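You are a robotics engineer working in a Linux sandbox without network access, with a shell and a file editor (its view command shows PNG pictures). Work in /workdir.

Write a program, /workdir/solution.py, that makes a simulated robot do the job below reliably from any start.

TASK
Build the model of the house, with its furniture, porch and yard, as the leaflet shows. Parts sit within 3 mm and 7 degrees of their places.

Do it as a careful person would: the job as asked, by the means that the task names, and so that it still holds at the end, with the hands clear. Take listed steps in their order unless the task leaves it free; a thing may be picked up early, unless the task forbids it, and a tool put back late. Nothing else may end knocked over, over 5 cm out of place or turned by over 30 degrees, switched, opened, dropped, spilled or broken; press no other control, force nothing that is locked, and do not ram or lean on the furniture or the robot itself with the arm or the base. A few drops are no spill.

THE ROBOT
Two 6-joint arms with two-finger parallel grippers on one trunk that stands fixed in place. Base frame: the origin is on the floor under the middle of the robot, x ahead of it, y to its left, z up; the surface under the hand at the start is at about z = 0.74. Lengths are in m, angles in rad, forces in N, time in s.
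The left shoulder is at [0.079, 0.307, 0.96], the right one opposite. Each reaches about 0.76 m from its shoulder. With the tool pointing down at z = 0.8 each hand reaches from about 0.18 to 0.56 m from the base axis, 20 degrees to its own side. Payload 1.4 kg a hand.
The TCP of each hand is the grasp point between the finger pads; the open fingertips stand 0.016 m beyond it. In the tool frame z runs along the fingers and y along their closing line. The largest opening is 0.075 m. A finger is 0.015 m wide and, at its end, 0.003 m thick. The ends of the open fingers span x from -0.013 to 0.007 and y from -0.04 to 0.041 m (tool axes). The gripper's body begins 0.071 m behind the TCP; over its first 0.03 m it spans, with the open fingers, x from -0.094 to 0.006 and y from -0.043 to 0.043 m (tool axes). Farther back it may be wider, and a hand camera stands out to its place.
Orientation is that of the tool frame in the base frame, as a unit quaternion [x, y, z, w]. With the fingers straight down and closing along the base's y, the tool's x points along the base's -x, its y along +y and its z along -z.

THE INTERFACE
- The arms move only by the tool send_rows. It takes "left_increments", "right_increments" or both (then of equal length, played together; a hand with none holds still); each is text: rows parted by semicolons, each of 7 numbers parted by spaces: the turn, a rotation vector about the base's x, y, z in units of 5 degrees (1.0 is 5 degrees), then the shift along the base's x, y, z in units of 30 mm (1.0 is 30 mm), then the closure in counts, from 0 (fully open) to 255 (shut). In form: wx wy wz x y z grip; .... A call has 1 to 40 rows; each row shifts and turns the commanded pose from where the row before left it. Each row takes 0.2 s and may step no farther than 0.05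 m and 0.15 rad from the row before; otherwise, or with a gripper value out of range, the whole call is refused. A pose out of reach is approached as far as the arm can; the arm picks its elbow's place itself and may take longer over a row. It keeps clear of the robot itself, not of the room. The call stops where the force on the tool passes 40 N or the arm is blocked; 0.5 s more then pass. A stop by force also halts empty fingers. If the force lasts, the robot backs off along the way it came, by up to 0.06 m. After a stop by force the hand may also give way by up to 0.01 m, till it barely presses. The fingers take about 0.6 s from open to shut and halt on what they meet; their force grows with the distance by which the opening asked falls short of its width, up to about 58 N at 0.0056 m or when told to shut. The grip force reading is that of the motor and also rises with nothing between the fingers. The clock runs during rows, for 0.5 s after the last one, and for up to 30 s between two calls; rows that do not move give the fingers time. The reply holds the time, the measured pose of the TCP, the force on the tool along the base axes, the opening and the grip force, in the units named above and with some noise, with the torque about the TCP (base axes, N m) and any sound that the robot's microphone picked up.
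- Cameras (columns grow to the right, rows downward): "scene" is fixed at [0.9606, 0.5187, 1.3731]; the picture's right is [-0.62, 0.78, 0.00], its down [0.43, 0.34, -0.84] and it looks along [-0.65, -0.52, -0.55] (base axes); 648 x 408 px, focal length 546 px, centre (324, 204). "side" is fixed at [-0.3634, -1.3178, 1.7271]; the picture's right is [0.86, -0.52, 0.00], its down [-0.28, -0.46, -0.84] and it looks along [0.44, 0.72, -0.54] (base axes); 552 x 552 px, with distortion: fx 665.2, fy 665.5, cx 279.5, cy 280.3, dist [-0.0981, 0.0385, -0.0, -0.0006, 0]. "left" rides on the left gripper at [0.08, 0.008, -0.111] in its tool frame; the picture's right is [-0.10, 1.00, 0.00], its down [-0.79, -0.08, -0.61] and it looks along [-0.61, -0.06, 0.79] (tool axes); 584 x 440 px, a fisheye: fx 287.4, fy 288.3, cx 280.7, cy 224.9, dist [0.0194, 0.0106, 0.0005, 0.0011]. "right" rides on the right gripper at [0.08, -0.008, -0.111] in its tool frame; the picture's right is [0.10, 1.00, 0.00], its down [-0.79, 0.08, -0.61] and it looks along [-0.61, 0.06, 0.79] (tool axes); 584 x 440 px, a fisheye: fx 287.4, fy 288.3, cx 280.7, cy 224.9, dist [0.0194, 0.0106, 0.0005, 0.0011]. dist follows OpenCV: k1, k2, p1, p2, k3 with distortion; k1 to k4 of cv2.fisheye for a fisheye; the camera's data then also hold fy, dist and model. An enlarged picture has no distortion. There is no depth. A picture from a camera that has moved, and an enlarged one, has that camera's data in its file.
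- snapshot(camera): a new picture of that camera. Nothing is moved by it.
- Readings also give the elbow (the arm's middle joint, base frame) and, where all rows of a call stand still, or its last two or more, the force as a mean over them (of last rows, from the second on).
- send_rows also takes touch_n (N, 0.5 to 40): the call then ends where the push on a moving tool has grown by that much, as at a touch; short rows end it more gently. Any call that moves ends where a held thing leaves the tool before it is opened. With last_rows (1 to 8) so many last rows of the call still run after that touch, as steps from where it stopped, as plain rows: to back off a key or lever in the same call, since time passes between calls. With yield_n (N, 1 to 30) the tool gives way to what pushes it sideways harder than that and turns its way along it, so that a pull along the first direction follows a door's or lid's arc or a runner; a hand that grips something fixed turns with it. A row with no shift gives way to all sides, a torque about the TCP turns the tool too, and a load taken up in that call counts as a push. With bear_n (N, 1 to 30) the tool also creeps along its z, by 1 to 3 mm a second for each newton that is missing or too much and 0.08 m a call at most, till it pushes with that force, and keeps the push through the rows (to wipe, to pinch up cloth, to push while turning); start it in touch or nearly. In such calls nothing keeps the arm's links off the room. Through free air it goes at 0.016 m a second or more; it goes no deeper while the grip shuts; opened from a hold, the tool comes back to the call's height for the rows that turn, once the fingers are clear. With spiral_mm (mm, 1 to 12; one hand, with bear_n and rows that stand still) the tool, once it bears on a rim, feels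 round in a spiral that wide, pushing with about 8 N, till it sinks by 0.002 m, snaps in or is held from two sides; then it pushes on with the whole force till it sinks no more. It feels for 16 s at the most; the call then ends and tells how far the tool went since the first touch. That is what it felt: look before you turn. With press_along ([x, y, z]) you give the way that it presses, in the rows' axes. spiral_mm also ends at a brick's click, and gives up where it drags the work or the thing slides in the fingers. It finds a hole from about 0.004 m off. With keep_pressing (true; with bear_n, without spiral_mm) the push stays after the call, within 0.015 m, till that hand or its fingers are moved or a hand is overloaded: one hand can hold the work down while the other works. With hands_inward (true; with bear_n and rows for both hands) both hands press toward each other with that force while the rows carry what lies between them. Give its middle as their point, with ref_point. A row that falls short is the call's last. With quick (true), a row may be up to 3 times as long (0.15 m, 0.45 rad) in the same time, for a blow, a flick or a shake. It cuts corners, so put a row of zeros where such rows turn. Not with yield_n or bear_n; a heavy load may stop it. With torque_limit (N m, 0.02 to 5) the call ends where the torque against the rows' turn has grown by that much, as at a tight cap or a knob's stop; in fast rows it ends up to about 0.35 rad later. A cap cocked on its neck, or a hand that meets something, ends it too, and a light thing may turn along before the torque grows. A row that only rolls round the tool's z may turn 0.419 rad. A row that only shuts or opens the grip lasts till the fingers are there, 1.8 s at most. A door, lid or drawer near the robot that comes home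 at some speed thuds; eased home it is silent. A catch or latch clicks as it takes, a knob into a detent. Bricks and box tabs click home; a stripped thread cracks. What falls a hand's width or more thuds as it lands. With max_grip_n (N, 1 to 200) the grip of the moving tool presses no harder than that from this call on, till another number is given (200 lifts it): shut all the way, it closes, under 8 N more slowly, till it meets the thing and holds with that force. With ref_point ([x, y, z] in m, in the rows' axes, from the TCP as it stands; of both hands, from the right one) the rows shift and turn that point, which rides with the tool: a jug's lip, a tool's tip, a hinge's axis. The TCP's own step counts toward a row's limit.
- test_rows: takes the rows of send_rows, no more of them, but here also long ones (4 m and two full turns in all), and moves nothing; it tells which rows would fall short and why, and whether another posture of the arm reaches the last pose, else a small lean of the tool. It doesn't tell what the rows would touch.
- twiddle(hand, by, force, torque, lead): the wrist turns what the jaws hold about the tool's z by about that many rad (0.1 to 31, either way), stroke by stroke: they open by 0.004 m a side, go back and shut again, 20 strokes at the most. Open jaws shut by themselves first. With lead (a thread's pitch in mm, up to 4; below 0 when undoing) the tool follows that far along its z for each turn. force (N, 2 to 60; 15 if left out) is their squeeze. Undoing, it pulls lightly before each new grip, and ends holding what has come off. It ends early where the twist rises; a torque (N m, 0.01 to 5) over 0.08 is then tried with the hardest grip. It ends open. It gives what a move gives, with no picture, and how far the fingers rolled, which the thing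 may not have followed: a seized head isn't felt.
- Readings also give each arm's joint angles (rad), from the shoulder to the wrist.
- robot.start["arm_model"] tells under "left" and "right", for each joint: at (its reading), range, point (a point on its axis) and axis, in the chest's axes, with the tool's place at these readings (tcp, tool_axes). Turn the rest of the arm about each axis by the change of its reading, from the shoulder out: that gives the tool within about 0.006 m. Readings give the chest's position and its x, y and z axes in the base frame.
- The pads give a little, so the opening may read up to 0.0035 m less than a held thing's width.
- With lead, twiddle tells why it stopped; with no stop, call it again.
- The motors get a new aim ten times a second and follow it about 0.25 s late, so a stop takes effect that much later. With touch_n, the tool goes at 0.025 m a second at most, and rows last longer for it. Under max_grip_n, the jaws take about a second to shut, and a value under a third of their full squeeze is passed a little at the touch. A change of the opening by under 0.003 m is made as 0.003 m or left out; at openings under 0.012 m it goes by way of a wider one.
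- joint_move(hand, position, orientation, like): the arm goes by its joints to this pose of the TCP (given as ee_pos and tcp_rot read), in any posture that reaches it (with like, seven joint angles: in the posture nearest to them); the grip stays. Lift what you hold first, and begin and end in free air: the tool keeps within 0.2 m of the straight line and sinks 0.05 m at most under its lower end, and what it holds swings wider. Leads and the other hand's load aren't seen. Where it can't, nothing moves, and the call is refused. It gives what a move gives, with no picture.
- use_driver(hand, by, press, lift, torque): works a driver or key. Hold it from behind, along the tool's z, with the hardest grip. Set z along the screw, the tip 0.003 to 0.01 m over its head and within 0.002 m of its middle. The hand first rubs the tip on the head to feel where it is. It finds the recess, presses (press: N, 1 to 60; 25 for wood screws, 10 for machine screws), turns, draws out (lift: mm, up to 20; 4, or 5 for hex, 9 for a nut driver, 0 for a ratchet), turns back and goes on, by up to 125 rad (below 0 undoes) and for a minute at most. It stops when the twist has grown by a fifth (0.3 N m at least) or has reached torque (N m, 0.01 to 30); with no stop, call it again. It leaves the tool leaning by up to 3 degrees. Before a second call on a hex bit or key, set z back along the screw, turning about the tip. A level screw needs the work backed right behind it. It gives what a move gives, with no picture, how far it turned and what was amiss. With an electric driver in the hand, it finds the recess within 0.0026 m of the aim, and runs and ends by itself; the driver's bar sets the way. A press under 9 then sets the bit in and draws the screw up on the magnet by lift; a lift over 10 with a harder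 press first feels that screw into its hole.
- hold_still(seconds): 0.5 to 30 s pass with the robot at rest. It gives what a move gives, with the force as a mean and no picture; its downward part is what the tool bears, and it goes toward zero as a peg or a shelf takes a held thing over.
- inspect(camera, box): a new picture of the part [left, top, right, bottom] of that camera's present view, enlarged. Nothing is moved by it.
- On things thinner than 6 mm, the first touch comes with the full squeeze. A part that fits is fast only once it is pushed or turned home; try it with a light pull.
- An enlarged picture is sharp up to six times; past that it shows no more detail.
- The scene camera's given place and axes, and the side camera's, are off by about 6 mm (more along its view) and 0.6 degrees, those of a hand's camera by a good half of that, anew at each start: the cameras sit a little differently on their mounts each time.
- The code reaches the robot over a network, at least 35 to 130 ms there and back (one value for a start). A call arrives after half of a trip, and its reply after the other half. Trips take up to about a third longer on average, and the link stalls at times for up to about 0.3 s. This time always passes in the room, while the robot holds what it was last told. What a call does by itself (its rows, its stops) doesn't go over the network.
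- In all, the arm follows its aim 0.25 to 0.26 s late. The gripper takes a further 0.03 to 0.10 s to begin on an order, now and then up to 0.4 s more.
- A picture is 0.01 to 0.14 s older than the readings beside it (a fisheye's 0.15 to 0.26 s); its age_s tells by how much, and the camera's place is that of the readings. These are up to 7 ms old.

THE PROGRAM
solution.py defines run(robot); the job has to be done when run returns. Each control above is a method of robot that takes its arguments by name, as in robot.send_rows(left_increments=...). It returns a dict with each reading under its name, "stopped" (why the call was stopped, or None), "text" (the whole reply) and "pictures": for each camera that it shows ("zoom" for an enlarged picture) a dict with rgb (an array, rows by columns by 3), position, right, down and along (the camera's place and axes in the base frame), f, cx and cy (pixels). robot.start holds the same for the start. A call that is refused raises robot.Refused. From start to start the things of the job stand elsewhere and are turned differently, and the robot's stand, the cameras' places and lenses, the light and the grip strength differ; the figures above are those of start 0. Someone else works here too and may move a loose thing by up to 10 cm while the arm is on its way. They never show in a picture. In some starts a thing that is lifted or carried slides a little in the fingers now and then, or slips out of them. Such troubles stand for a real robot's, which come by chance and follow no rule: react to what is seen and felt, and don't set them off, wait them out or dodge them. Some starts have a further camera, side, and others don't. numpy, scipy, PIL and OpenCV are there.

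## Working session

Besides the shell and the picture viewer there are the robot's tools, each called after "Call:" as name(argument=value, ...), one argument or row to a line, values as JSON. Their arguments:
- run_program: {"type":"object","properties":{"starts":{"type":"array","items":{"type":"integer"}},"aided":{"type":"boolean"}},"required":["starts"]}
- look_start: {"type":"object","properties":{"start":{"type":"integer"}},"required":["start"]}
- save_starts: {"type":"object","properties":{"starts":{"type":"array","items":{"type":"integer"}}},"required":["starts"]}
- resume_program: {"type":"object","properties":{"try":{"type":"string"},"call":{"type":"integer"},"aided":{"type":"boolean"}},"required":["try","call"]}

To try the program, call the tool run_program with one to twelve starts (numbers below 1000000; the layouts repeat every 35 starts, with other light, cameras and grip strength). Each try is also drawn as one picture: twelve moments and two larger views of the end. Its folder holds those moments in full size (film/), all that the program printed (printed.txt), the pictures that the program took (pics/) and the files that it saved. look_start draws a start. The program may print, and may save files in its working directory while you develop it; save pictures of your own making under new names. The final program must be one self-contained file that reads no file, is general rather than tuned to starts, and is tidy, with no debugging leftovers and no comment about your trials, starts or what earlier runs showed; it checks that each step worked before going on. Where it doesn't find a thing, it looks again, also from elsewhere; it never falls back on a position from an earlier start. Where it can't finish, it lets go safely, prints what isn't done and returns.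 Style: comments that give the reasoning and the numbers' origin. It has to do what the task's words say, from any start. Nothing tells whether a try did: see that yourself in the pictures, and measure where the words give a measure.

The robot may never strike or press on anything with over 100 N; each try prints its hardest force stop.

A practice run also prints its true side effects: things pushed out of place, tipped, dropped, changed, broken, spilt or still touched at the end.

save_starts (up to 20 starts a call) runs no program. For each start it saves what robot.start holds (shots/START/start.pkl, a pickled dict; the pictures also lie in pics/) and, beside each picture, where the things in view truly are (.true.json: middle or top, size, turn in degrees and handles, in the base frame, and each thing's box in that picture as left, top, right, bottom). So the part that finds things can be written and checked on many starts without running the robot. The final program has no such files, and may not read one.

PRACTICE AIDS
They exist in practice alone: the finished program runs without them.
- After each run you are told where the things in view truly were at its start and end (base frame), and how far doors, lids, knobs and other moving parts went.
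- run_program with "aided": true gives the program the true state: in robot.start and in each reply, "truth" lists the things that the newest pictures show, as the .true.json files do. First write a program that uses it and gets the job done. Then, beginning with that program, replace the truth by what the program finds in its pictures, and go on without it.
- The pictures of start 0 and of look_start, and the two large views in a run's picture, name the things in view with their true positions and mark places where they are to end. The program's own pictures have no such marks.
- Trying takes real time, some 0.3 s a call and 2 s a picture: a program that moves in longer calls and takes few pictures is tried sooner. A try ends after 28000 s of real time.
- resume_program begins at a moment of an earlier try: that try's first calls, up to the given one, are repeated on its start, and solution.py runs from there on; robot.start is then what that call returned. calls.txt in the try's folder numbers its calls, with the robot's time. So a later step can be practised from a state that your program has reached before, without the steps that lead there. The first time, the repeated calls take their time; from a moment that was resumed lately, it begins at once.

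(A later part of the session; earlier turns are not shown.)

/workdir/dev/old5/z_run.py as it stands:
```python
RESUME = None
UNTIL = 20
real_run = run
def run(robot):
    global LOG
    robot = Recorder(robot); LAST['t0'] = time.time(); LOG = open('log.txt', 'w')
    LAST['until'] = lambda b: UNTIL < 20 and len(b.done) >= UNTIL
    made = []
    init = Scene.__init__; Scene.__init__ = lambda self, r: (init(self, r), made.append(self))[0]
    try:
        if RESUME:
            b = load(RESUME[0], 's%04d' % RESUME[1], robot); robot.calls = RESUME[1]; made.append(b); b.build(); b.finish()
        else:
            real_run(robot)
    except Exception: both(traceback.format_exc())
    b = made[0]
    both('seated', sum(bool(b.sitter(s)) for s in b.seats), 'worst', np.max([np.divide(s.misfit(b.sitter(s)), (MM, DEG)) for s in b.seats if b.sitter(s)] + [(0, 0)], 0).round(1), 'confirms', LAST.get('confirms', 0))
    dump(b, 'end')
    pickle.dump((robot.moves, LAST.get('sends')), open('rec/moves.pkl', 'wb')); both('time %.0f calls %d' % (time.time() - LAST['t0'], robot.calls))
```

```bash
cd /workdir/dev && cat b_parts.py z_run.py ntools.py
```

```text
# ----------------------------------------------------------------------------------------------
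# The kit. All sizes were measured in enlarged pictures. A part's origin lies in the plane on
# which it comes to sit; its peg is below that. The front of the house is toward -y.
# ----------------------------------------------------------------------------------------------

PEG = 7.5         # mm; every peg, tab and plinth is about this long
MAT = 9           # mm; the mat's thickness
LAWN = 22         # mm; the base's thickness
TABLE_TOP = 0.74  # from the task's text; the arms are calibrated to the kit, so it needn't be exact


def peg(x, y, colour='tan', top=0, depth=PEG):
    """Pegs and holes both have 1 mm chamfers, so a peg finds its hole from 2 mm off."""
    return Solid(rectangle(x, y, top) + rectangle(x, y, 1 - depth) + rectangle(x - 2, y - 2, -depth), colour)


def storey_lines(z, y):
    """A storey's beige floor and the rims of its four wall slots."""
    return [line for s in (-1, 1) for size, centre in (((116.6, 8.5), (0, y + 52 * s)), ((8.5, 63), (72 * s, y)))
            for line in outline(rectangle(*size, z, centre))]


def base_shape():
    lines = storey_lines(0, 28)
    for x, y, centre in ((154.4, 114.4, (0, 28)), (46.6, 20.6, (-28, 40)), (24.6, 46.6, (32, 28)),
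                         (12.5, 12.5, (-19, -52)), (12.5, 12.5, (19, -52)), (14.3, 7.3, (88, -70))):
        lines += outline(rectangle(x, y, 0, centre))
    for centre in ((-101, -66), (108, 62)):
        lines += outline(circle(10, 0, centre, 8))
    for s in (-1, 1):
        lines += outline([(32.1 * s, -29, 0), (32.1 * s, -68.2, 0), (11 * s, -68.2, 0), (11 * s, -100, 0)], Z, False)
    return Shape([box(260, 200, (-LAWN, 0), 'green')], lines,
                 [((-131, -101, -23), (131, 101, -1), None), ((-77, -29, -1), (77, 85, 1), 'beige'),
                  ((-32, -100, -1), (32, -29, 1), None)])


def wall_shape(long, colour, windows, door):
    """windows are the panes' (middle, width, sill), each in a frame of 2 mm; door is the width of a doorway."""
    openings = [(x - w / 2 - rim, x + w / 2 + rim, sill - rim, 49.7 + rim) for x, w, sill in windows for rim in (0, 1.9)]
    openings += [(-door / 2, door / 2, 2, 48)] * (door > 0)
    lines = [line for a, b, low, high in openings for s in (-1, 1)
             for line in outline([(a, 3 * s, low), (b, 3 * s, low), (b, 3 * s, high), (a, 3 * s, high)], Y * s)]
    patches = [((a - 1, -4, low - 1), (b + 1, 4, high + 1), None) for a, b, low, high in openings]
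    return Shape([box(150 if long else 96, 6, (0, 62), colour), peg(114 if long else 60, 6)], lines, patches)


def roof_shape():
    slabs = [Solid([(x, s * y, z) for x in (-86.2, 86.2) for y, z in ((0, 41.1), (1.6, 43.6), (64.3, 0.3), (65.9, 2.8))], 'slate')
             for s in (-1, 1)]
    return Shape(slabs + [Solid(rectangle(154.4, 128.6, 0) + [(-77.2, 0, 41), (77.2, 0, 41)], 'blue'),
                          box(23.8, 23.8, (25, 72.2), 'chimney'),
                          Solid(rectangle(136, 96, 0) + rectangle(131, 91, -PEG), 'tan')],
                 outline(circle(11.8, 72.2, n=8)))


def tray_shape():
    """The mat with the two wall racks and the strip for the small parts, which are fixed on it."""
    holders = [box((x - a / 2, x + a / 2), (y - b / 2, y + b / 2), (0, 12), 'tan')
               for x, y, a, b in ((-62.5, 250, 165, 140), (110, 252.5, 84, 165), (10, -390, 300, 31))]
    return Shape([box((-175, 185), 900, (-MAT, 0), 'grey')] + holders)


class Kind:
    """A sort of part.

    turns: how many ways round it fits its seat. depth: how far (mm) it sinks into it.
    holds: (point to pinch, closing axis, width, cost); a hold nearer the middle costs less.
    """
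    PINCH = 9 * MM  # the fingers pinch this far beyond the TCP

    def __init__(self, name, shape, turns, holds, depth=PEG, stands=True):
        self.name, self.shape, self.holds, self.depth, self.stands = name, shape, holds, depth * MM, stands
        self.turns = at(yaw=np.arange(turns) * 360 / turns)
        self.drop = (3.5 if stands else 1.5) * MM  # from how far above its seat it falls into it safely

    def grasps(self):
        """The tool's poses in the part's frame that keep the hand clear of it; their widths and costs."""
        poses, widths, costs = [], [], []
        for point, axis, width, cost in self.holds:
            for closing in (axis, -axis):
                along = -Z if abs(axis[2]) < 0.5 else Y
                R = np.c_[np.cross(closing, along), closing, along] @ about(1, np.arange(0, 360, 10) * DEG)
                tools = pose(R, np.multiply(point, MM) - self.PINCH * R[:, :, 2])
                body = [Body(self.shape, np.eye(4))]
                wide = gaps(apply(tools, hand_points(width * MM + 12 * MM)), HAND_RADII, body).min(1)
                shut = gaps(apply(tools, hand_points(width * MM + 2 * MM)), 0, body).min(1)
                tools = tools[(wide > 0) & (shut > 0)]
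                poses, widths, costs = poses + list(tools), widths + [width * MM] * len(tools), costs + [cost] * len(tools)
        return np.array(poses), np.array(widths), np.array(costs)

    def rests(self):
        """The ways it can stand or lie on a level top, the upright one first."""
        hull = ConvexHull(self.shape.corners)
        centre = np.average([s.corners.mean(0) for s in self.shape.solids], 0,
                            [ConvexHull(s.corners).volume for s in self.shape.solids])
        normals = [-Z]
        for plane in hull.equations:
            foot = centre - plane[:3] * (plane[:3] @ centre + plane[3] + 0.02 * MM)
            balanced = (hull.equations[:, :3] @ foot + hull.equations[:, 3]).max() < 0
            if balanced and all(angle(self.turns[:, :3, :3] @ plane[:3], n).min() > 12 * DEG for n in normals):
                normals.append(plane[:3])
        rotations = [Rotation.align_vectors([-Z], [n])[0].as_matrix() for n in normals]
        return [pose(R, -(R @ self.shape.middle) * (1, 1, 0) - Z * (self.shape.corners @ R[2]).min()) for R in rotations]


def wall_kind(name, long, colour, windows, door=0):
    end = 75 if long else 48
    holds = [((x, 0, 46), Y, 6, x / 50) for x in np.arange(0, end - 15, 14 if long else 13)] + [((0, 0, 54), Y, 6, 1)]
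    # For a wall that lies flat: across its height, at an end where there is no tab.
    holds += [((end - 9, y, 31), Z, 62, 3) for y in (-2.5, 2.5)]
    return Kind(name, wall_shape(long, colour, windows, door), 2, holds, stands=False)


SOFA = Kind('sofa', Shape([peg(44, 18, 'sofa'), box(49.6, 24, (0, 10.7), 'sofa'), box(49.6, (5, 12), (10.7, 21.5), 'sofa'),
                           box((-24.8, -19.8), (-12, 5), (10.7, 15.6), 'sofa'), box((19.8, 24.8), (-12, 5), (10.7, 15.6), 'sofa')]),
            1, [((0, 0, 9), Y, 24, 0.3), ((0, 1, 9.5), X, 49.6, 0), ((0, 7, 12), X, 49.6, 1), ((0, -5, 6), X, 49.6, 1)])
TABLE = Kind('table', Shape([peg(22, 44), box(24, 46, (0, 2), 'rug'), box(25.6, 49.4, (13, 21.7), 'brown'),
                             box(18, (-18, -14), (2, 13), 'brown'), box(18, (14, 18), (2, 13), 'brown')]),
             2, [((0, 0, 18), X, 25.6, 0), ((0, 0, 18), Y, 49.4, 0.3), ((6, 0, 17), Y, 49.4, 1)])
BED = Kind('bed', Shape([peg(24, 42), box(27.6, (-23.8, 21), (0, 11.6), 'yellow'), box(27.6, (21, 24.5), (0, 21.3), 'brown'),
                         box(18, (10, 19), (11.6, 15), 'white')]),
           1, [((0, 0, 9), X, 27.6, 0), ((0, 0.3, 9), Y, 48.3, 0.3), ((-7, 0.3, 7), Y, 48.3, 1), ((7, 0.3, 7), Y, 48.3, 1)])
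DOOR_WALL = wall_kind('doorway wall', True, 'brick', ((-48, 22, 20), (48, 22, 20)), 20)
LONG_BRICK = wall_kind('long brick wall', True, 'brick', ((-52, 16, 20), (0, 40, 3.7), (52, 16, 20)))
SHORT_BRICK = wall_kind('short brick wall', False, 'brick', ((-22, 18, 20), (22, 18, 20)))
LONG_BLUE = wall_kind('long blue wall', True, 'blue', ((-48, 18, 20), (0, 18, 20), (48, 18, 20)))
SHORT_BLUE = wall_kind('short blue wall', False, 'blue', ((0, 24, 20),))
COLUMN = Kind('column', Shape([Solid(rectangle(8, 8, 56) + rectangle(10, 10, 55) + rectangle(10, 10, -7) + rectangle(8, 8, -8), 'white')]),
              4, [((0, 0, 36), X, 10, 0), ((0, 0, 46), X, 10, 0.3), ((0, 0, 4), X, 10, 2)], 8, False)
PORCH = Kind('porch roof', Shape([box(58, 30, (0, 13), 'white'), Solid(rectangle(58, 30, 13) + [(0, -15, 25), (0, 15, 25)], 'grey')],
                                 [line for x in (-19, 19) for line in outline(rectangle(13, 13, 0, (x, 0)), -Z)]),
             2, [((0, 0, 11), Y, 30, 0), ((0, 0, 9.5), X, 58, 0.7), ((0, 7, 7), X, 58, 1.5)], 7)
SIGN = Kind('sign', Shape([peg(12, 5, 'white', 16, 8), box(36, 5.4, (16, 40), 'red')]),
            2, [((0, 0, 28), Y, 5.4, 0), ((0, 0, 30), X, 36, 1), ((0, 1.5, 28), X, 36, 2), ((0, 0, 0), X, 12, 2)], 8, False)
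TREE = Kind('tree', Shape([lathe(((6, -8), (8, -7), (8, 12)), 'trunk', n=12),
                           lathe(((14, 12), (26, 16), (25, 36), (18, 50), (4, 58)), 'leaf')]),
            16, [((0, 0, 28), X, 25.5, 0), ((0, 0, 1), X, 8, 2)], 8, False)
POT = Kind('chimney pot', Shape([lathe(((8, -6.5), (10, -5.5), (10, 0)), 'orange', n=12), lathe(((14.7, 0), (14.9, 20)), 'orange')]),
           16, [((0, 0, 11), X, 14.8, 0)], 6.5, False)
FLOOR = Kind('upper floor', Shape([box(158, 118, (0, 11), 'white'), box(21.8, 31.8, (11, 60.8), 'white'),
                                   Solid(rectangle(136, 96, 0) + rectangle(131, 91, -PEG), 'tan')],
                                  storey_lines(11, 0) + outline(rectangle(136, 96, 11)) + outline(rectangle(26.5, 44.4, 11, (42, 0))),
                                  [((-68, -48, 10), (68, 48, 12), 'beige'), ((28, -23, 10), (56, 23, 12), None)]),
             1, [((0, 0, 42), X, 21.8, 0), ((0, 0, 42), Y, 31.6, 0)])
ROOF = Kind('roof', roof_shape(), 2, [((0, 0, 59), X, 24, 0), ((0, 0, 59), Y, 24, 0)])
BASE = Kind('lawn base', base_shape(), 1, [])
TRAY = Kind('mat', tray_shape(), 1, [])

# The leaflet's steps: the part, what it is put on, and where on that. A long wall's -y points out of the house.
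STEPS = ((SOFA, BASE, at(-28, 40)), (TABLE, BASE, at(32, 28)),
         (DOOR_WALL, BASE, at(0, -24)), (LONG_BRICK, BASE, at(0, 80, 0, 180)),
         (SHORT_BRICK, BASE, at(72, 28, 0, 90)), (SHORT_BRICK, BASE, at(-72, 28, 0, -90)),
         (COLUMN, BASE, at(-19, -52)), (COLUMN, BASE, at(19, -52)), (PORCH, BASE, at(0, -52, 49.6)),
         (SIGN, BASE, at(88, -70)), (TREE, BASE, at(-101, -66)), (TREE, BASE, at(108, 62)),
         (FLOOR, BASE, at(0, 28, 62)), (BED, FLOOR, at(42, 0, 11)),
         (LONG_BLUE, FLOOR, at(0, -52, 11)), (LONG_BLUE, FLOOR, at(0, 52, 11, 180)),
         (SHORT_BLUE, FLOOR, at(72, 0, 11, 90)), (SHORT_BLUE, FLOOR, at(-72, 0, 11, -90)),
         (ROOF, FLOOR, at(0, 0, 73)), (POT, ROOF, at(0, 0, 72.2)))

# A short wall goes down between the long ones before its tab comes to the slot. It has only 1 mm
# of room at each end there, so the long ones are set toward the outer sides of their slots.
GATES = dict.fromkeys((SHORT_BRICK, SHORT_BLUE), (62 * MM, PEG * MM))
BIAS = dict.fromkeys((DOOR_WALL, LONG_BRICK, LONG_BLUE), at(y=-0.6))

# The holders on the mat: the kinds that fit each, and where they stand in it.
SLOTS = ([((DOOR_WALL, LONG_BRICK, LONG_BLUE), at(x, 250, 12, 90)) for x in (-130, -85, -40, 5)]
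         + [((SHORT_BRICK, SHORT_BLUE), at(110, y, 12)) for y in (185, 230, 275, 320)]
         + [((kind,), at(x, -390, 12, 90)) for kind, x in
            ((SIGN, -125.5), (COLUMN, -70), (TREE, -15), (POT, 35), (TREE, 85), (COLUMN, 140))])

# Before its walls are told apart, the mat is fitted with a plain wall in each rack's slot.
LOADED_TRAY = Shape(TRAY.shape.solids + [Solid(apply(T, kinds[0].shape.solids[0].corners) / MM) for kinds, T in SLOTS[:8]])

# The leaflet is an A3 sheet with five panels in each of three rows; it leans back beyond the mat's far edge.
SHEET = Shape([box((0, 1), 420, (0, 297), 'white')],
              [line for y in np.linspace(-200, 200, 6) for line in outline([(0, y, 8), (0, y, 269)], -X, False)]
              + [line for z in np.linspace(8, 269, 4) for line in outline([(0, -200, z), (0, 200, z)], -X, False)])
SHEET_LEAN = pose(about(1, 30 * DEG))


def leaflet_shape(spare):
    """The sheet and its stand, with this much room to spare at each end."""
    return Shape([Solid([(x, y, z) for y in (-210 - spare, 210 + spare) for x, z in ((-12, 0), (145, 272), (250, 272), (250, 0))])])
RESUME = None
UNTIL = 20
MOST = 2000
real_run = run
def run(robot):
    global LOG
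    robot = Recorder(robot); LAST['t0'] = time.time(); LOG = open('log.txt', 'w')
    LAST['until'] = lambda b: UNTIL < 20 and len(b.done) >= UNTIL or robot.calls > MOST
    made = []
    init = Scene.__init__; Scene.__init__ = lambda self, r: (init(self, r), made.append(self))[0]
    try:
        if RESUME:
            b = load(RESUME[0], 's%04d' % RESUME[1], robot); robot.calls = RESUME[1]; made.append(b); b.build(); b.finish()
        else:
            real_run(robot)
    except Exception: both(traceback.format_exc())
    b = made[0]
    both('seated', sum(bool(b.sitter(s)) for s in b.seats), 'worst', np.max([np.divide(s.misfit(b.sitter(s)), (MM, DEG)) for s in b.seats if b.sitter(s)] + [(0, 0)], 0).round(1), 'confirms', LAST.get('confirms', 0))
    dump(b, 'end')
    pickle.dump((robot.moves, LAST.get('sends')), open('rec/moves.pkl', 'wb')); both('time %.0f calls %d' % (time.time() - LAST['t0'], robot.calls))
import pickle,json,glob,sys,time
np.set_printoptions(precision=3,suppress=True,linewidth=170)
def draw(view,bodies,others=None,scale=2,crop=None,col=(255,0,255),sp=3,gain=1):
    im=cv2.resize(view.rgb,None,fx=scale,fy=scale,interpolation=cv2.INTER_CUBIC if scale>=1 else cv2.INTER_AREA)
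    if gain!=1: im=(255*(im/255.)**(1/gain)).astype(np.uint8)
    for b in bodies:
        P,_=view.edges_of(b,bodies if others is None else others,sp)
        if len(P):
            for u in (view.project(apply(b.T,P))+.5)*scale-.5: cv2.circle(im,tuple(np.round(u*16).astype(int)),11,col,-1,cv2.LINE_AA,4)
    if crop is not None: im=im[max(0,int(crop[1]*scale)):int(crop[3]*scale),max(0,int(crop[0]*scale)):int(crop[2]*scale)]
    return im
def show(ims,cols=3,name='a'):
    h=max(i.shape[0] for i in ims); w=max(i.shape[1] for i in ims); rows=-(-len(ims)//cols)
    o=np.zeros((h*rows,w*min(cols,len(ims)),3),np.uint8)
    for k,i in enumerate(ims): o[k//cols*h:k//cols*h+i.shape[0],k%cols*w:k%cols*w+i.shape[1]]=i
    cv2.imwrite(f'/workdir/v/{name}.png',o[...,::-1])
def label(im,t):
    im=np.ascontiguousarray(im); cv2.putText(im,str(t),(3,14),0,.45,(0,0,0),3); cv2.putText(im,str(t),(3,14),0,.45,(255,255,0),1); return im
def d6(d): return (d/six(1,1)).round(2)
def p6(T): return '(%.1f %.1f %.1f yaw %.1f lean %.1f)'%(*(T[:3,3]/MM),np.degrees(np.arctan2(T[1,0],T[0,0])),np.degrees(angle(T[:3,2],Z)))
def truth(s):
    D={}
    for f in glob.glob(f'/workdir/shots/{s%35}/pics/*.true.json'):
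        for t in json.load(open(f))['things']: D[(t['name'],tuple(t['centre']))]=t
    return list(D.values())
def start(s): return pickle.load(open(f'/workdir/shots/{s}/start.pkl','rb'))
def ortho(view,T,ur,vr,S=6,grid=10,gain=1.0):
    u=np.arange(ur[0],ur[1],1/S); v=np.arange(vr[1],vr[0],-1/S); U,V=np.meshgrid(u,v)
    px=view.project(apply(T,np.stack([U,V,0*U],-1)*MM)).astype(np.float32)
    im=cv2.remap(view.rgb,px,None,cv2.INTER_CUBIC); im=(255*(im/255.)**(1/gain)).astype(np.uint8); o=im.copy()
    for a in range(-600,600,grid):
        if ur[0]<=a<ur[1]: x=int(round((a-ur[0])*S)); cv2.line(o,(x,0),(x,o.shape[0]),(0,255,255),1); cv2.putText(im,str(a),(x+2,12),0,.4,(255,255,0),1); cv2.putText(o,str(a),(x+2,12),0,.4,(255,255,0),1)
        if vr[0]<a<=vr[1]: y=int(round((vr[1]-a)*S)); cv2.line(o,(0,y),(o.shape[1],y),(0,255,255),1); cv2.putText(im,str(a),(2,y-2),0,.4,(255,255,0),1); cv2.putText(o,str(a),(2,y-2),0,.4,(255,255,0),1)
    return cv2.addWeighted(im,.7,o,.3,0)
def frame(u,v,o=(0,0,0)): return pose(np.c_[u,v,np.cross(u,v)],np.array(o)*MM)
KINDS=list(dict.fromkeys(s[0] for s in STEPS))
def use(f): exec(compile(open('/workdir/dev/'+f).read().rsplit("\nif __name__",1)[0],f,'exec'),globals())
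def faces(matches,shape,blur=.7*MM,minw=8):
    """least squares outward shift of each plane of shape"""
    n=len(shape.planes); H=np.eye(n)/(2*MM)**2; g=np.zeros(n); W=np.zeros(n)
    for m in matches:
        if m.body.shape is not shape: continue
        r,w,world,normal=m.terms(blur); on=np.abs(m.points@shape.planes[:,:3].T+shape.planes[:,3])<.02*MM
        own=np.maximum.reduceat(m.points@shape.planes[:,:3].T+shape.planes[:,3],shape.first,axis=1)<.02*MM
        on&=np.repeat(own,np.diff(np.r_[shape.first,n]),axis=1)
        J=on*(normal@m.body.T[:3,:3]@shape.planes[:,:3].T); ww=4*w*min(1,60/m.count)
        H+=J.T@(J*ww[:,None]); g+=J.T@(r*ww); W+=(on*w[:,None]).sum(0)
    d=-np.linalg.solve(H,g); sd=np.sqrt(np.diag(np.linalg.inv(H)))
    for k,f in enumerate(shape.first):
        out=[]
        for i in range(f,f+len(shape.solids[k].planes)):
            p=shape.planes[i]; a=np.abs(p[:3]).argmax()
            if W[i]>minw and sd[i]<.5*MM: out.append(('%s%s %.1f>%.1f'%('+' if p[a]>0 else '-','xyz'[a],-p[3]*p[a]/MM,(-p[3]+d[i])*p[a]/MM)) if abs(p[a])>.999 else '%s%+.1f'%(p[:3].round(1),d[i]/MM))
        print('   solid',k,*sorted(out,key=lambda s:s[1::-1]),sep='  ')
def plot(x,y,c=None,xr=(-30,30),yr=(-30,30),size=230,title='',step=10,line=False):
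    im=np.full((size,size,3),255,np.uint8); X_=lambda v:int((v-xr[0])/(xr[1]-xr[0])*size); Y_=lambda v:int((yr[1]-v)/(yr[1]-yr[0])*size)
    for g in np.arange(-100,100)*step: cv2.line(im,(X_(g),0),(X_(g),size),(120,)*3 if g==0 else (225,)*3); cv2.line(im,(0,Y_(g)),(size,Y_(g)),(120,)*3 if g==0 else (225,)*3)
    if line: cv2.line(im,(X_(-99),Y_(-99)),(X_(99),Y_(99)),(0,160,0))
    for i in range(len(x)):
        t=0 if c is None else float(np.clip(c[i],-1,1)); cv2.circle(im,(X_(x[i]),Y_(y[i])),1,(int(255*max(t,0)),0,int(255*max(-t,0))),-1)
    cv2.rectangle(im,(0,0),(size-1,size-1),(0,0,0)); cv2.putText(im,title,(3,12),0,.4,(0,0,0)); return im
```

```bash
cd /workdir/dev && cat z_log.py && sed -n 150,315p a_geom.py
```

```text
# ======================= dev only =======================
import pickle, time, io, traceback
np.set_printoptions(precision=2, suppress=True, linewidth=200)
def d6(d): return (d / six(1, 1)).round(1)
def p6(T): return '(%.1f %.1f %.1f yaw %.1f lean %.1f)' % (*(T[:3, 3] / MM), np.degrees(np.arctan2(T[1, 0], T[0, 0])), np.degrees(angle(T[:3, 2], Z)))
def name_of(b): return getattr(getattr(b, 'kind', None), 'name', 'cam' if b.shape is None else 'body').replace(' ', '_')[:9]
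SHARED = {n: v for n, v in globals().items() if isinstance(v, (Kind, Body, Shape))}
SHARED |= {n + '.shape': v.shape for n, v in SHARED.items() if isinstance(v, (Kind, Body))}
SHARED |= {'TRUNK%d' % i: b for i, b in enumerate(TRUNK)} | {'LINK%d' % i: b for i, b in enumerate(LINK_SHAPES)} | {'hand%d' % i: hand_shape(i) for i in range(77)}
SHARED_ID = {id(v): n for n, v in SHARED.items()}
class Packer(pickle.Pickler):
    def persistent_id(self, o):
        if isinstance(o, Recorder): return 'ROBOT'
        if isinstance(o, np.ndarray) and o.ndim == 3 and o.size > 100000: return ('pic', PICS[id(o)][0]) if id(o) in PICS else ('drop', 0)
        return SHARED_ID.get(id(o))
    def reducer_override(self, o):
        if type(o) in CLASSES.values(): return (object.__new__, (type(o),), {k: v for k, v in o.__dict__.items() if k not in ('image', 'claims')} | ({'claims': None, 'claimers': []} if isinstance(o, View) else {}))
        return NotImplemented
class Unpacker(pickle.Unpickler):
    folder, robot = '.', None
    def persistent_load(self, n):
        if n == 'ROBOT': return self.robot
        if isinstance(n, tuple):
            if n[0] != 'pic': return None
            a = cv2.imread('%s/rec/%03d.png' % (self.folder, n[1]))[..., ::-1].copy(); return a
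        return SHARED[n]
    def find_class(self, module, name):
        return CLASSES[name] if name in CLASSES else super().find_class(module, name)
CLASSES = {n: v for n, v in globals().items() if isinstance(v, type) and v.__module__ == Body.__module__ and n not in ('Packer', 'Unpacker')}
import sys, types, os
sys.modules['devclasses'] = types.ModuleType('devclasses')
for n, v in CLASSES.items(): v.__module__ = 'devclasses'; setattr(sys.modules['devclasses'], n, v)
PICS = {}
def dump(o, name):
    with open('rec/%s.pkl' % name, 'wb') as f: Packer(f).dump(o)
def load(folder, name, robot=None):
    u = Unpacker(open('%s/rec/%s.pkl' % (folder, name), 'rb')); u.folder, u.robot = folder, robot; return u.load()
class Recorder:
    def __init__(self, robot):
        os.makedirs('rec', exist_ok=True); self.robot, self.start, self.Refused, self.calls, self.moves, self.t = robot, robot.start, robot.Refused, 0, [], 0
        self.keep(robot.start)
    def keep(self, r):
        self.last = r
        for p in r.get('pictures', {}).values():
            p['rgb'] = np.asarray(p['rgb']); PICS[id(p['rgb'])] = (len(PICS), p['rgb']); cv2.imwrite('rec/%03d.png' % (len(PICS) - 1), p['rgb'][..., ::-1])
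    def __getattr__(self, name):
        def call(**k):
            r = getattr(self.robot, name)(**k); self.calls += 1; self.keep(r)
            self.moves.append((name, k, {a: b for a, b in r.items() if a != 'pictures'}))
            extra = [l for l in r['text'].split('\n') if any(w in l.lower() for w in ('sound', 'hear', 'thud', 'click'))]
            if r['stopped'] or extra: both('  !! call', self.calls, r['stopped'], extra)
            return r
        return call
def wrap(owner, name):
    def deco(f):
        old = owner[name] if isinstance(owner, dict) else getattr(owner, name)
        new = lambda *a, **k: f(old, *a, **k)
        owner.__setitem__(name, new) if isinstance(owner, dict) else setattr(owner, name, new)
    return deco
LAST = {}
SHORT = print
LOG = None
def print(*a, **k):
    if LOG: SHORT(*a, file=LOG, flush=True)
    else: SHORT(*a)
def both(*a): SHORT(*a); LOG and print(*a)
@wrap(globals(), 'fit')
def _(old, pairs, others, priors, reach):
    pairs = list(pairs); bodies = dict.fromkeys(b for v, b in pairs); m, c = old(pairs, others, priors, reach)
    LAST.update(m=m, c=c, d={b: difference(b.local, T) for b, (T, _) in priors.items()}, s={b: support(m, b) for b in bodies}, k={b: sum(x.count for x in m if x.body is b) for b in bodies}); return m, c
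def calls(self): return getattr(self.robot, 'calls', 0)
@wrap(Scene, 'measure')
def _(old, self, views, subject=None, doubt=None, keep=(), reach=3 * MM):
    n = [PICS.get(id(v.rgb), (-1,))[0] for v in views]; t = time.time(); before = set(self.doubtful)
    LAST['n'] = LAST.get('n', 0) + 1
    if LOG: dump((self, (views, subject, doubt, keep, reach)), 'm%03d' % LAST['n'])
    ok = old(self, views, subject, doubt, keep, reach)
    print('  m%d c%d p%s %s %.1fs' % (LAST['n'], calls(self), n, 'ok' if ok else 'FAILED', time.time() - t), *('%s %.2f/%d' % (name_of(b), s, LAST['k'][b]) for b, s in LAST['s'].items() if b is subject or (b is self.base and s) or (LAST['k'][b] > 60 and s < .4)),
          '|', *('%s%s' % (name_of(b), d6(d)) for b, d in LAST['d'].items() if b is subject or b.shape is None), *(['DOUBT'] + ['%s:%.2f' % (name_of(b), self.doubts[b]) for b in set(self.doubtful) - before] if set(self.doubtful) - before else []))
    return ok
@wrap(Scene, 'inspect')
def _(old, self):
    print(' INSPECT c%d' % calls(self)); LAST['refits'] = True
    try: old(self)
    finally: LAST['refits'] = False
@wrap(Scene, 'refit')
def _(old, self, views, part, doubt):
    T = part.T; s = old(self, views, part, doubt)
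    if LAST.get('refits'): print('   refit', name_of(part), '%.2f' % s, d6(difference(part.T, T)), *('misfit %.1f %.1f' % tuple(np.divide(seat.misfit(part), (MM, DEG))) for seat in self.seats if self.sitter(seat) is part))
    return s
@wrap(Scene, 'find_leaflet')
def _(old, self, views):
    old(self, views); print('  leaflet', p6(inv(self.tray.T) @ self.leaflet.T), 'found' if self.leaflet.parent is None else 'NOT FOUND')
@wrap(Scene, 'check_holders')
def _(old, self, views):
    if LOG: dump((self, views), 'holders')
    old(self, views)
@wrap(Handler, 'way_in')
def _(old, self, *a):
    T = old(self, *a)
    if length(T[:3, 3]) > 1e-5: print('   way_in', (T[:3, 3] / MM).round(1))
    return T
@wrap(Handler, 'reseat')
def _(old, self, seat, part):
    m = lambda: '%.1f %.1f' % tuple(np.divide(seat.misfit(part), (MM, DEG)))
    both(' RESEAT c%d' % calls(self), name_of(part), m()); LAST['seat'] = seat, seat.way_round(part), part
    try: old(self, seat, part)
    finally: LAST['seat'] = None; print('  result misfit', m())
@wrap(Scene, 'search_base')
def _(old, self, view, seeds=None):
    s, T = old(self, view, seeds); print('  base search %.2f' % s, p6(T)); return s, T
@wrap(Scene, 'measure_fingers')
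def _(old, self, arm):
    before = arm.hand.local; LAST['best'] = []; old(self, arm); print('  fingers', arm.name, np.array(LAST['best']), d6(difference(inv(arm.hand.local), inv(before))))
@wrap(globals(), 'best_fit')
def _(old, *a):
    s = old(*a); LAST.setdefault('best', []).append(s); return s
@wrap(Scene, 'find_tray')
def _(old, self, views):
    old(self, views); print('  tray', p6(self.tray.T))
@wrap(Scene, 'find_missing')
def _(old, self, *a):
    if LOG: LAST['f'] = LAST.get('f', 0) + 1; dump((self, a), 'find%d' % LAST['f'])
    print(' find_missing', LAST.get('f'), *map(name_of, self.missing)); old(self, *a); print(' still missing', *map(name_of, self.missing))
@wrap(Search, 'find')
def _(old, self, kind, rests, places):
    t = time.time(); s, T = old(self, kind, rests, places); print('  find', kind.name, len(rests), len(places), '%.2f' % s, p6(T), '%.1fs' % (time.time() - t)); return s, T
@wrap(Search, 'near')
def _(old, self, kind, T0):
    t = time.time(); s, T = old(self, kind, T0); print('  near', kind.name, '%.2f' % s, p6(T), d6(difference(T, T0)), '%.1fs' % (time.time() - t)); return s, T
@wrap(Scene, 'confirm')
def _(old, self, part):
    print(' confirm', name_of(part), p6(part.T)); LAST['confirms'] = LAST.get('confirms', 0) + 1; LAST['refits'] = True
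    try: r = old(self, part)
    finally: LAST['refits'] = False
    print('  there' if r else '  NOT THERE', 'seated' if part.seated else ''); return r
def err(arm, goal): return d6(difference(arm.hand.T @ pose(p=Z * .009), goal @ pose(p=Z * .009)))
@wrap(Arm, 'glide')
def _(old, self, goal, *a):
    d = length(goal[:3, 3] - self.hand.T[:3, 3]) / MM; old(self, goal, *a); print('   %s c%d %.0f' % ('fix' if a else 'glide', calls(self), d), err(self, goal), 'lead', ((self.aim - self.q) * 1e3).round().astype(int), 'F', np.round(self.robot.last[self.name + '_ft_force']).astype(int))
@wrap(Arm, 'send')
def _(old, self, aims, *a, **k):
    old(self, aims, *a, **k); LAST.setdefault('sends', []).append((self.name, np.array(aims), self.q, self.trend, bool(self.load), calls(self)))
@wrap(Arm, 'shut')
def _(old, self, force):
    T = self.hand.T; old(self, force); print('   shut %.1f' % (self.opening / MM), self.robot.last[self.name + '_grip_force'], err(self, T))
@wrap(Scene, 'travel')
def _(old, self, arm, goal):
    n, t = calls(self), time.time(); old(self, arm, goal); print('   travel', arm.name, calls(self) - n, '%.1fs' % (time.time() - t), err(arm, arm.tool(goal)))
@wrap(Handler, 'take')
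def _(old, self, arm, part, grasp, width):
    print(' TAKE c%d' % calls(self), arm.name, name_of(part), p6(part.T), 'width %.1f lean %.0f' % (width / MM, angle((part.T @ grasp)[:3, 2], -Z) / DEG), (apply(grasp, Z * .009) / MM).round()); old(self, arm, part, grasp, width)
@wrap(Handler, 'put')
def _(old, self, arm, seat, turn):
    part = arm.load; print(' PUT c%d' % calls(self), arm.name, name_of(part), 'seat' if seat in self.seats else 'SPOT', p6(seat.T), 'lean %.0f' % (angle((seat.T @ turn @ inv(part.local))[:3, 2], -Z) / DEG)); LAST['seat'] = seat, turn, part
    try: old(self, arm, seat, turn)
    finally: LAST['seat'] = None
    print('  result', d6(difference(inv(seat.T) @ part.T, turn)), 'misfit %.1f %.1f' % tuple(np.divide(seat.misfit(part), (MM, DEG))))
@wrap(Scene, 'measure')
def _(old, self, *a, **k):
    ok = old(self, *a, **k)
    if LAST.get('seat'): seat, turn, part = LAST['seat']; print('     rel', d6(difference(inv(seat.T) @ part.T, turn)))
    return ok
@wrap(Builder, 'step')
def _(old, self):
    if LOG: dump(self, 's%04d' % calls(self))
    print('STEP c%d t%.0f' % (calls(self), time.time() - LAST.get('t0', 0)))
    if LAST.get('until') and LAST['until'](self): return False
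    try: return old(self)
    except Trouble as e: both('TROUBLE c%d step %d' % (calls(self), len(self.done) + 1), e); raise
    angles = np.arange(n) * 2 * np.pi / n
    return [(centre[0] + diameter / 2 * np.cos(a), centre[1] + diameter / 2 * np.sin(a), z) for a in angles]


def box(x, y, z, colour=None):
    """A box from its two ends along each axis; a single number is a width about zero."""
    spans = [(-s / 2, s / 2) if np.isscalar(s) else s for s in (x, y, z)]
    return Solid(list(itertools.product(*spans)), colour)


def lathe(rings, colour=None, centre=(0, 0), n=16):
    """A round solid from its (diameter, height) pairs."""
    return Solid([p for diameter, z in rings for p in circle(diameter, z, centre, n)], colour)


def outline(points, normal=Z, closed=True):
    """Painted lines or the rim of a hole, on a face with this normal."""
    points = np.array(points, float) * MM
    ends = zip(points, np.roll(points, -1, 0)) if closed else itertools.pairwise(points)
    return [(a, b, normal, normal) for a, b in ends]


class Shape:
    """patches are (low corner, high corner, colour): boxes within which the surface is painted over."""

    def __init__(self, solids, lines=(), patches=()):
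        self.solids, self.patches = solids, patches
        self.corners = np.vstack([s.corners for s in solids])
        self.low, self.high = self.corners.min(0), self.corners.max(0)
        self.middle = (self.low + self.high) / 2
        self.radius = length(self.corners - self.middle).max()
        self.planes = np.vstack([s.planes for s in solids])
        self.first = np.cumsum([0] + [len(s.planes) for s in solids[:-1]])
        edges = [e for s in solids for e in s.edges]
        self.edges = np.array(edges + list(lines))
        self.painted = np.arange(len(self.edges)) >= len(edges)

    def distance(self, points):
        """Signed distance of points; beyond corners it is on the small, safe side."""
        heights = self.planes[:, :3] @ points.T + self.planes[:, 3:]
        return np.min([part.max(0) for part in np.split(heights, self.first[1:])], 0)

    def cast(self, origin, rays):
        """Where origin + t * ray first meets the shape: t, or inf for a miss."""
        slope = rays @ self.planes[:, :3].T
        slope[np.abs(slope) < 1e-12] = 1e-12
        t = -(self.planes[:, :3] @ origin + self.planes[:, 3]) / slope
        enter = np.maximum.reduceat(np.where(slope < 0, t, -np.inf), self.first, axis=1)
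        leave = np.minimum.reduceat(np.where(slope > 0, t, np.inf), self.first, axis=1)
        return np.where((enter > leave) | (enter < 0), np.inf, enter).min(1)

    def colours(self, points):
        """The name of the colour at each of these points of the surface."""
        heights = np.maximum.reduceat(points @ self.planes[:, :3].T + self.planes[:, 3], self.first, axis=1)
        names = np.array([s.colour for s in self.solids], object)[np.abs(heights).argmin(1)]
        for low, high, colour in self.patches:
            names[np.all((points / MM > low) & (points / MM < high), 1)] = colour
        return names

    @functools.cache
    def edge_samples(self, spacing):
        """Points along the edges: place, direction, the two faces' normals and 'is painted'."""
        a, b = self.edges[:, 0], self.edges[:, 1]
        count = np.round(length(b - a) / spacing).astype(int).clip(length(b - a) > 0.3 * spacing, None)
        which = np.repeat(np.arange(len(a)), count)
        along = np.concatenate([(np.arange(n) + 0.5) / max(n, 1) for n in count])
        points = a[which] + along[:, None] * (b - a)[which]
        n1, n2, painted = self.edges[which, 2], self.edges[which, 3], self.painted[which]
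        # Where two solids join flush there is no edge to be seen: the face runs on beyond it.
        keep = np.ones(len(points), bool)
        for n, m in ((n1, n2), (n2, n1)):
            beyond = points + 0.2 * MM * unit(m - n * (m * n).sum(1, keepdims=True))
            keep &= (self.distance(beyond - 0.05 * MM * n) > 0) | (self.distance(beyond + 0.05 * MM * n) < 0)
        keep |= painted | (self.colours(points + 0.1 * MM * n1) != self.colours(points - 0.1 * MM * (n1 + n2)))
        return tuple(v[keep] for v in (points, unit(b - a)[which], n1, n2, painted))

    def seen_edges(self, eye, spacing):
        """The edge points that show from eye, were nothing in the way: place and direction."""
        points, along, n1, n2, painted = self.edge_samples(2.0 ** np.round(np.log2(spacing)))
        sight = unit(eye - points)
        c1, c2 = (n1 * sight).sum(1), (n2 * sight).sum(1)
        crease = (np.minimum(c1, c2) > 0) & ((n1 * n2).sum(1) < 0.8)
        ok = np.where(painted, c1 > 0.15, (c1 * c2 < 0) | crease) & (np.abs((along * sight).sum(1)) < 0.97)
        ok[ok] = self.cast(eye, -sight[ok]) > length(eye - points[ok]) - 0.3 * MM
        return points[ok], along[ok]

    def core(self):
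        """Points inside it, leaving out a peg below its origin, for holes aren't modelled."""
        points = RANDOM.uniform(self.low, self.high, (600, 3))
        return points[(self.distance(points) < 0) & (points[:, 2] > min(0, self.high[2] - 5 * MM))]

    @functools.cache
    def skin(self, spacing):
        """The corners, and points all over the surface."""
        points = []
        for a, b, c in np.vstack([s.triangles for s in self.solids]):
            n = int(np.ceil(2 * max(length(e) for e in (b - a, c - a, c - b)) / spacing))
            i, j = np.nonzero(np.add.outer(np.arange(n + 1), np.arange(n + 1)) <= n)
            points.append(a + np.outer(i / n, b - a) + np.outer(j / n, c - a))
        points = np.vstack([self.corners] + points)
        points = points[self.distance(points) > -0.1 * MM]
        # Of each cell the point is kept that stands out most.
        points = points[np.argsort(-length(points - self.middle))]
        return points[np.unique(np.floor((points - self.middle) / spacing), axis=0, return_index=True)[1]]


class Body:
    """Something with a pose: a part, a fixture, a hand or a camera. It rides on its parent, if any."""
    lost = False  # whether it isn't known where it is

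    def __init__(self, shape, local, parent=None):
        self.shape, self.local, self.parent = shape, local, parent

    @property
    def T(self):
        return self.parent.T @ self.local if self.parent else self.local

    @property
    def middle(self):
        return apply(self.T, self.shape.middle)

    @property
    def corners(self):
        return apply(self.T, self.shape.corners)

    def lineage(self):
        return [self] + (self.parent.lineage() if self.parent else [])

    def attach(self, parent, T=None):
        """Ride on another parent from now on, standing at T or where it is."""
        T = self.T if T is None else T
        self.parent, self.local = parent, inv(parent.T) @ T if parent else T

    def cast(self, origin, rays):
        """As Shape.cast for unit rays in the outer frame; those that pass wide are sorted out first."""
        T, t = self.T, np.full(len(rays), np.inf)
        offset = apply(T, self.shape.middle) - origin
        near = offset @ offset - np.maximum(rays @ offset, 0) ** 2 < self.shape.radius ** 2
        if near.any():
            t[near] = self.shape.cast((origin - T[:3, 3]) @ T[:3, :3], rays[near] @ T[:3, :3])
        return t


def cast(bodies, origin, rays):
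    """How far these unit rays get before they meet one of the bodies."""
    return np.min([np.full(len(rays), np.inf)] + [body.cast(origin, rays) for body in bodies], 0)


def gaps(points, radii, bodies, far=0.02):
    """How far balls about these points stay from the bodies, told up to far."""
    flat = np.ascontiguousarray(points.reshape(-1, 3).T)
    radii = np.broadcast_to(radii, points.shape[:-1]).ravel()
    result = np.full(len(radii), far)
    if len(radii):
        low, high = flat - (radii + far), flat + (radii + far)
        lowest, highest = low.min(1), high.max(1)
        for body in bodies:
            T, corners = body.T, body.corners
            first, last = corners.min(0), corners.max(0)
            if np.all((lowest < last) & (highest > first)):
                near = np.flatnonzero(np.all((low < last[:, None]) & (high > first[:, None]), 0))
                for chunk in np.array_split(near, len(near) // 4000 + 1):
                    distance = body.shape.distance((flat[:, chunk].T - T[:3, 3]) @ T[:3, :3])
                    result[chunk] = np.minimum(result[chunk], distance - radii[chunk])
    return result.reshape(points.shape[:-1])
```

```bash
cd /workdir/dev && sed -n 1,149p a_geom.py && sed -n 1,110p f_plan.py
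```

```text
import contextlib
import functools
import itertools

import cv2
import numpy as np
from scipy.optimize import linear_sum_assignment
from scipy.sparse.csgraph import dijkstra
from scipy.spatial import ConvexHull
from scipy.spatial.transform import Rotation

MM = 1e-3
DEG = np.pi / 180
X, Y, Z = np.eye(3)
RANDOM = np.random.default_rng(0)


class Trouble(Exception):
    """A step didn't work out; the builder takes stock and tries again."""


class NoWay(Trouble):
    """A move couldn't be planned; nothing has moved."""


class Stopped(Trouble):
    """An arm didn't get to the end of its move."""

    def __init__(self, arm, reason):
        super().__init__(f'the {arm.name} arm stopped: {reason}')
        self.arm = arm


# ----------------------------------------------------------------------------------------------
# Poses are 4 x 4 matrices, or stacks of them. A change of pose is six numbers: a turn, a shift.
# ----------------------------------------------------------------------------------------------

def turn(vector):
    vector = np.array(vector, float)
    if vector.ndim == 1:
        return cv2.Rodrigues(vector)[0]
    return Rotation.from_rotvec(vector.reshape(-1, 3)).as_matrix().reshape(*vector.shape, 3)


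def about(axis, radians):
    """The rotation about x, y or z (0, 1, 2)."""
    i, j = (axis + 1) % 3, (axis + 2) % 3
    R = np.zeros(np.shape(radians) + (3, 3))
    R[..., axis, axis] = 1
    R[..., i, i] = R[..., j, j] = np.cos(radians)
    R[..., j, i] = np.sin(radians)
    R[..., i, j] = -R[..., j, i]
    return R


def pose(R=np.eye(3), p=(0, 0, 0)):
    T = np.zeros(np.broadcast_shapes(np.shape(R)[:-2], np.shape(p)[:-1]) + (4, 4))
    T[..., :3, :3], T[..., :3, 3], T[..., 3, 3] = R, p, 1
    return T


def at(x=0, y=0, z=0, yaw=0):
    """An upright pose from millimetres and degrees."""
    return pose(about(2, np.multiply(yaw, DEG)), np.stack(np.broadcast_arrays(x, y, z), -1) * MM)


def inv(T):
    R = T[..., :3, :3].swapaxes(-1, -2)
    return pose(R, -(R @ T[..., :3, 3:])[..., 0])


def apply(T, points):
    points = np.asarray(points)
    if points.ndim == 1:
        return T[..., :3, :3] @ points + T[..., :3, 3]
    return points @ T[..., :3, :3].swapaxes(-1, -2) + T[..., None, :3, 3]


def shifted(T, shift):
    return pose(T[..., :3, :3], T[..., :3, 3] + shift)


def nudged(T, change):
    """T turned about its own origin and shifted, both in the outer axes."""
    return pose(turn(change[..., :3]) @ T[..., :3, :3], T[..., :3, 3] + change[..., 3:])


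def difference(T, origin):
    """The change that nudges origin to T."""
    R = T[..., :3, :3] @ origin[..., :3, :3].swapaxes(-1, -2)
    turns = Rotation.from_matrix(R.reshape(-1, 3, 3)).as_rotvec().reshape(R.shape[:-1])
    return np.concatenate([turns, T[..., :3, 3] - origin[..., :3, 3]], -1)


def length(v):
    return np.sqrt(np.einsum('...i,...i', v, v))


def unit(v):
    return v / np.maximum(length(v), 1e-12)[..., None]


def angle(a, b):
    return np.arccos(np.clip((a * b).sum(-1), -1, 1))


def six(turn_deg, shift_mm):
    """Sizes for a change of pose, each given once for all axes or three times."""
    return np.r_[np.broadcast_to(turn_deg, 3) * DEG, np.broadcast_to(shift_mm, 3) * MM]


def spread(turn_deg, shift_mm, lever=np.zeros(3)):
    """The covariance of a pose from its standard deviations about a pivot; lever leads from there to its origin."""
    A = np.eye(6)
    A[3:, :3] = np.cross(np.eye(3), lever).T
    return A @ np.diag(six(turn_deg, shift_mm) ** 2) @ A.T


def scattered(T, covariance, count):
    """T itself, and poses drawn at random about it."""
    return nudged(T, RANDOM.multivariate_normal(np.zeros(6), covariance, count) * (np.arange(count) > 0)[:, None])


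# ----------------------------------------------------------------------------------------------
# Shapes: unions of convex solids plus painted lines. They are written in mm and kept in metres.
# ----------------------------------------------------------------------------------------------

class Solid:
    """The convex hull of some points, in one colour."""

    def __init__(self, points, colour=None):
        points = np.array(points, float) * MM
        hull = ConvexHull(points)
        same = np.abs(hull.equations[:, None] - hull.equations).max(2) < 1e-6
        first, face_of = np.unique(same.argmax(1), return_inverse=True)
        self.colour = colour
        self.planes = hull.equations[first]
        self.corners = points[hull.vertices]
        self.triangles = points[hull.simplices]
        self.edges = [(*points[list({*hull.simplices[i]} & {*hull.simplices[j]})], *self.planes[face_of[[i, j]], :3])
                      for i, neighbours in enumerate(hull.neighbors) for j in neighbours
                      if j > i and face_of[i] != face_of[j]]


def rectangle(x, y, z, centre=(0, 0)):
    return [(centre[0] + a * x / 2, centre[1] + b * y / 2, z) for a, b in ((-1, -1), (1, -1), (1, 1), (-1, 1))]


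def circle(diameter, z, centre=(0, 0), n=16):


# ----------------------------------------------------------------------------------------------
# Planning: which hand takes a part by which grasp, and the way there. Costs are in units of
# "about as risky as a tool that leans by 45 degrees"; what can't be done costs inf.
# ----------------------------------------------------------------------------------------------

TAKE_GAP, LEAVE_GAP = 14 * MM, 8 * MM  # how much wider than a part the fingers are before and after
STANDOFF = 40 * MM                     # a hand looks at a part from here, and leaves it to here
OVERHEAD = 16 * MM                     # a part arrives this far above where it could touch its seat
MARGIN = 18 * MM                       # what a travelling hand keeps from everything
# From its camera, a hand's fingers are seen between 30 and 55 degrees off the tool's axis.
CLEAR_VIEW, BEHIND_FINGERS = 18 * DEG, 42 * DEG
REGRASP = 5                            # the cost of changing the grasp on the way


class Part(Body):
    def __init__(self, kind, T=None, parent=None):
        super().__init__(kind.shape, T, parent)
        self.kind, self.lost = kind, T is None
        self.shunned = []  # the grasps that have failed on it
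        self.alarm = GONE  # the support below which it is doubted
        self.searches = self.reseats = 0
        self.squared = None  # in a hand: how it was meant to sit in the fingers

    @property
    def placed(self):
        """Whether it has ever been seen."""
        return self.local is not None

    @property
    def seated(self):
        return isinstance(self.parent, Part)

    def square(self):
        """The pads draw a held part between them and square it up; it can only slide and turn along them."""
        self.local = nudged(self.squared, difference(self.local, self.squared) * (0, 1, 0, 1, 0, 1))

    def near(self, other, margin=0):
        return length(self.middle - other.middle) < self.shape.radius + margin


class Seat(Part):
    """A place for a part. Its gates are the heights at which the part has to be threaded on its way down."""

    def __init__(self, kind, local, parent, gates=None, below=None):
        super().__init__(kind, local, parent)
        self.gates, self.below = gates or (kind.depth,), below  # below is the seat of what it is on

    def above(self, height):
        return self.T @ pose(p=Z * height)

    @property
    def ideal(self):
        """Where it would be if what it is on had no play."""
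        return self.below.ideal @ self.local if self.below else self.T

    def way_round(self, part):
        turns = self.kind.turns
        return turns[length(difference(inv(self.T) @ part.T, turns)[:, :3]).argmin()]

    def misfit(self, part):
        """How far the part's middle is from its ideal place, and by how much it is turned."""
        T, turned = inv(self.ideal) @ part.T, inv(self.T @ self.way_round(part)) @ part.T
        turns = length(difference(turned, np.eye(4))[:3]) if len(self.kind.turns) <= 4 else angle(T[:3, 2], Z)
        return length(apply(T, self.shape.middle) - self.shape.middle), turns

    def holds(self, part):
        """Whether the part is down in it, whatever it makes of the play."""
        *aside, height = apply(inv(self.T), part.T[:3, 3])
        return part.kind is self.kind and np.hypot(*aside) < 4.5 * MM and abs(height) < 3 * MM and self.misfit(part)[1] < 9 * DEG

    def true(self, part):
        """The task allows 3 mm and 7 degrees. Some is kept for the error of measuring, and for the play of what the floor carries."""
        return all(np.less(self.misfit(part), ((1.4 if self.kind is FLOOR else 2.4) * MM, 5 * DEG)))


def backed(tool, distance=STANDOFF):
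    return tool @ pose(p=-Z * distance)


def rate(arm, tools, openings, obstacles, spare):
    """The cost of each row of tool poses; its first pose is the one at the work."""
    shape = tools.shape[:-3]
    tools, openings = tools.reshape(-1, *tools.shape[-3:]), np.broadcast_to(openings, shape).ravel().clip(None, WIDEST)
    cost, ease, room = np.full(len(tools), np.inf), np.ones(len(tools)), np.ones(len(tools))
    ok = np.flatnonzero((slack(joints_for(arm.side, tools[:, 0])) > -0.35) & (tools[:, 0, 2, 2] < 0.3))
    for k in range(tools.shape[1]):
        if len(ok):
            q = arm.joints(tools[ok, k], 2)
            ease[ok] = np.minimum(ease[ok], slack(q))
            q, ok = q[ease[ok] > spare], ok[ease[ok] > spare]
        if len(ok):
            room[ok] = np.minimum(room[ok], arm.clearance(q, openings[ok], obstacles))
            ok = ok[room[ok] > (spare - 0.05) * 0.03]
    cost[ok] = ((angle(tools[ok, 0, :3, 2], -Z) / (45 * DEG)) ** 2 + 2 * (1 - np.minimum(ease[ok] / 0.3, 1)) ** 2
                + 2 * (1 - np.minimum(room[ok] / (5 * MM), 1)) ** 2)
    return cost.reshape(shape)


def take_costs(arm, kind, T, grasps, widths, obstacles, spare=0.05):
    """For a part that stands at T: by grasp and by the way round."""
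    tools = T @ kind.turns @ grasps[:, None]
    ways = np.stack([tools, backed(tools), shifted(tools, Z * (kind.depth + 10 * MM))], 2)
    return rate(arm, ways, widths[:, None] + TAKE_GAP, obstacles, spare)


def put_costs(arm, seat, grasps, widths, obstacles, spare=0.05, short=0):
    """By grasp and by the way round. The part is let go short of its seat by this much."""
    held = seat.kind.turns @ grasps[:, None]
```

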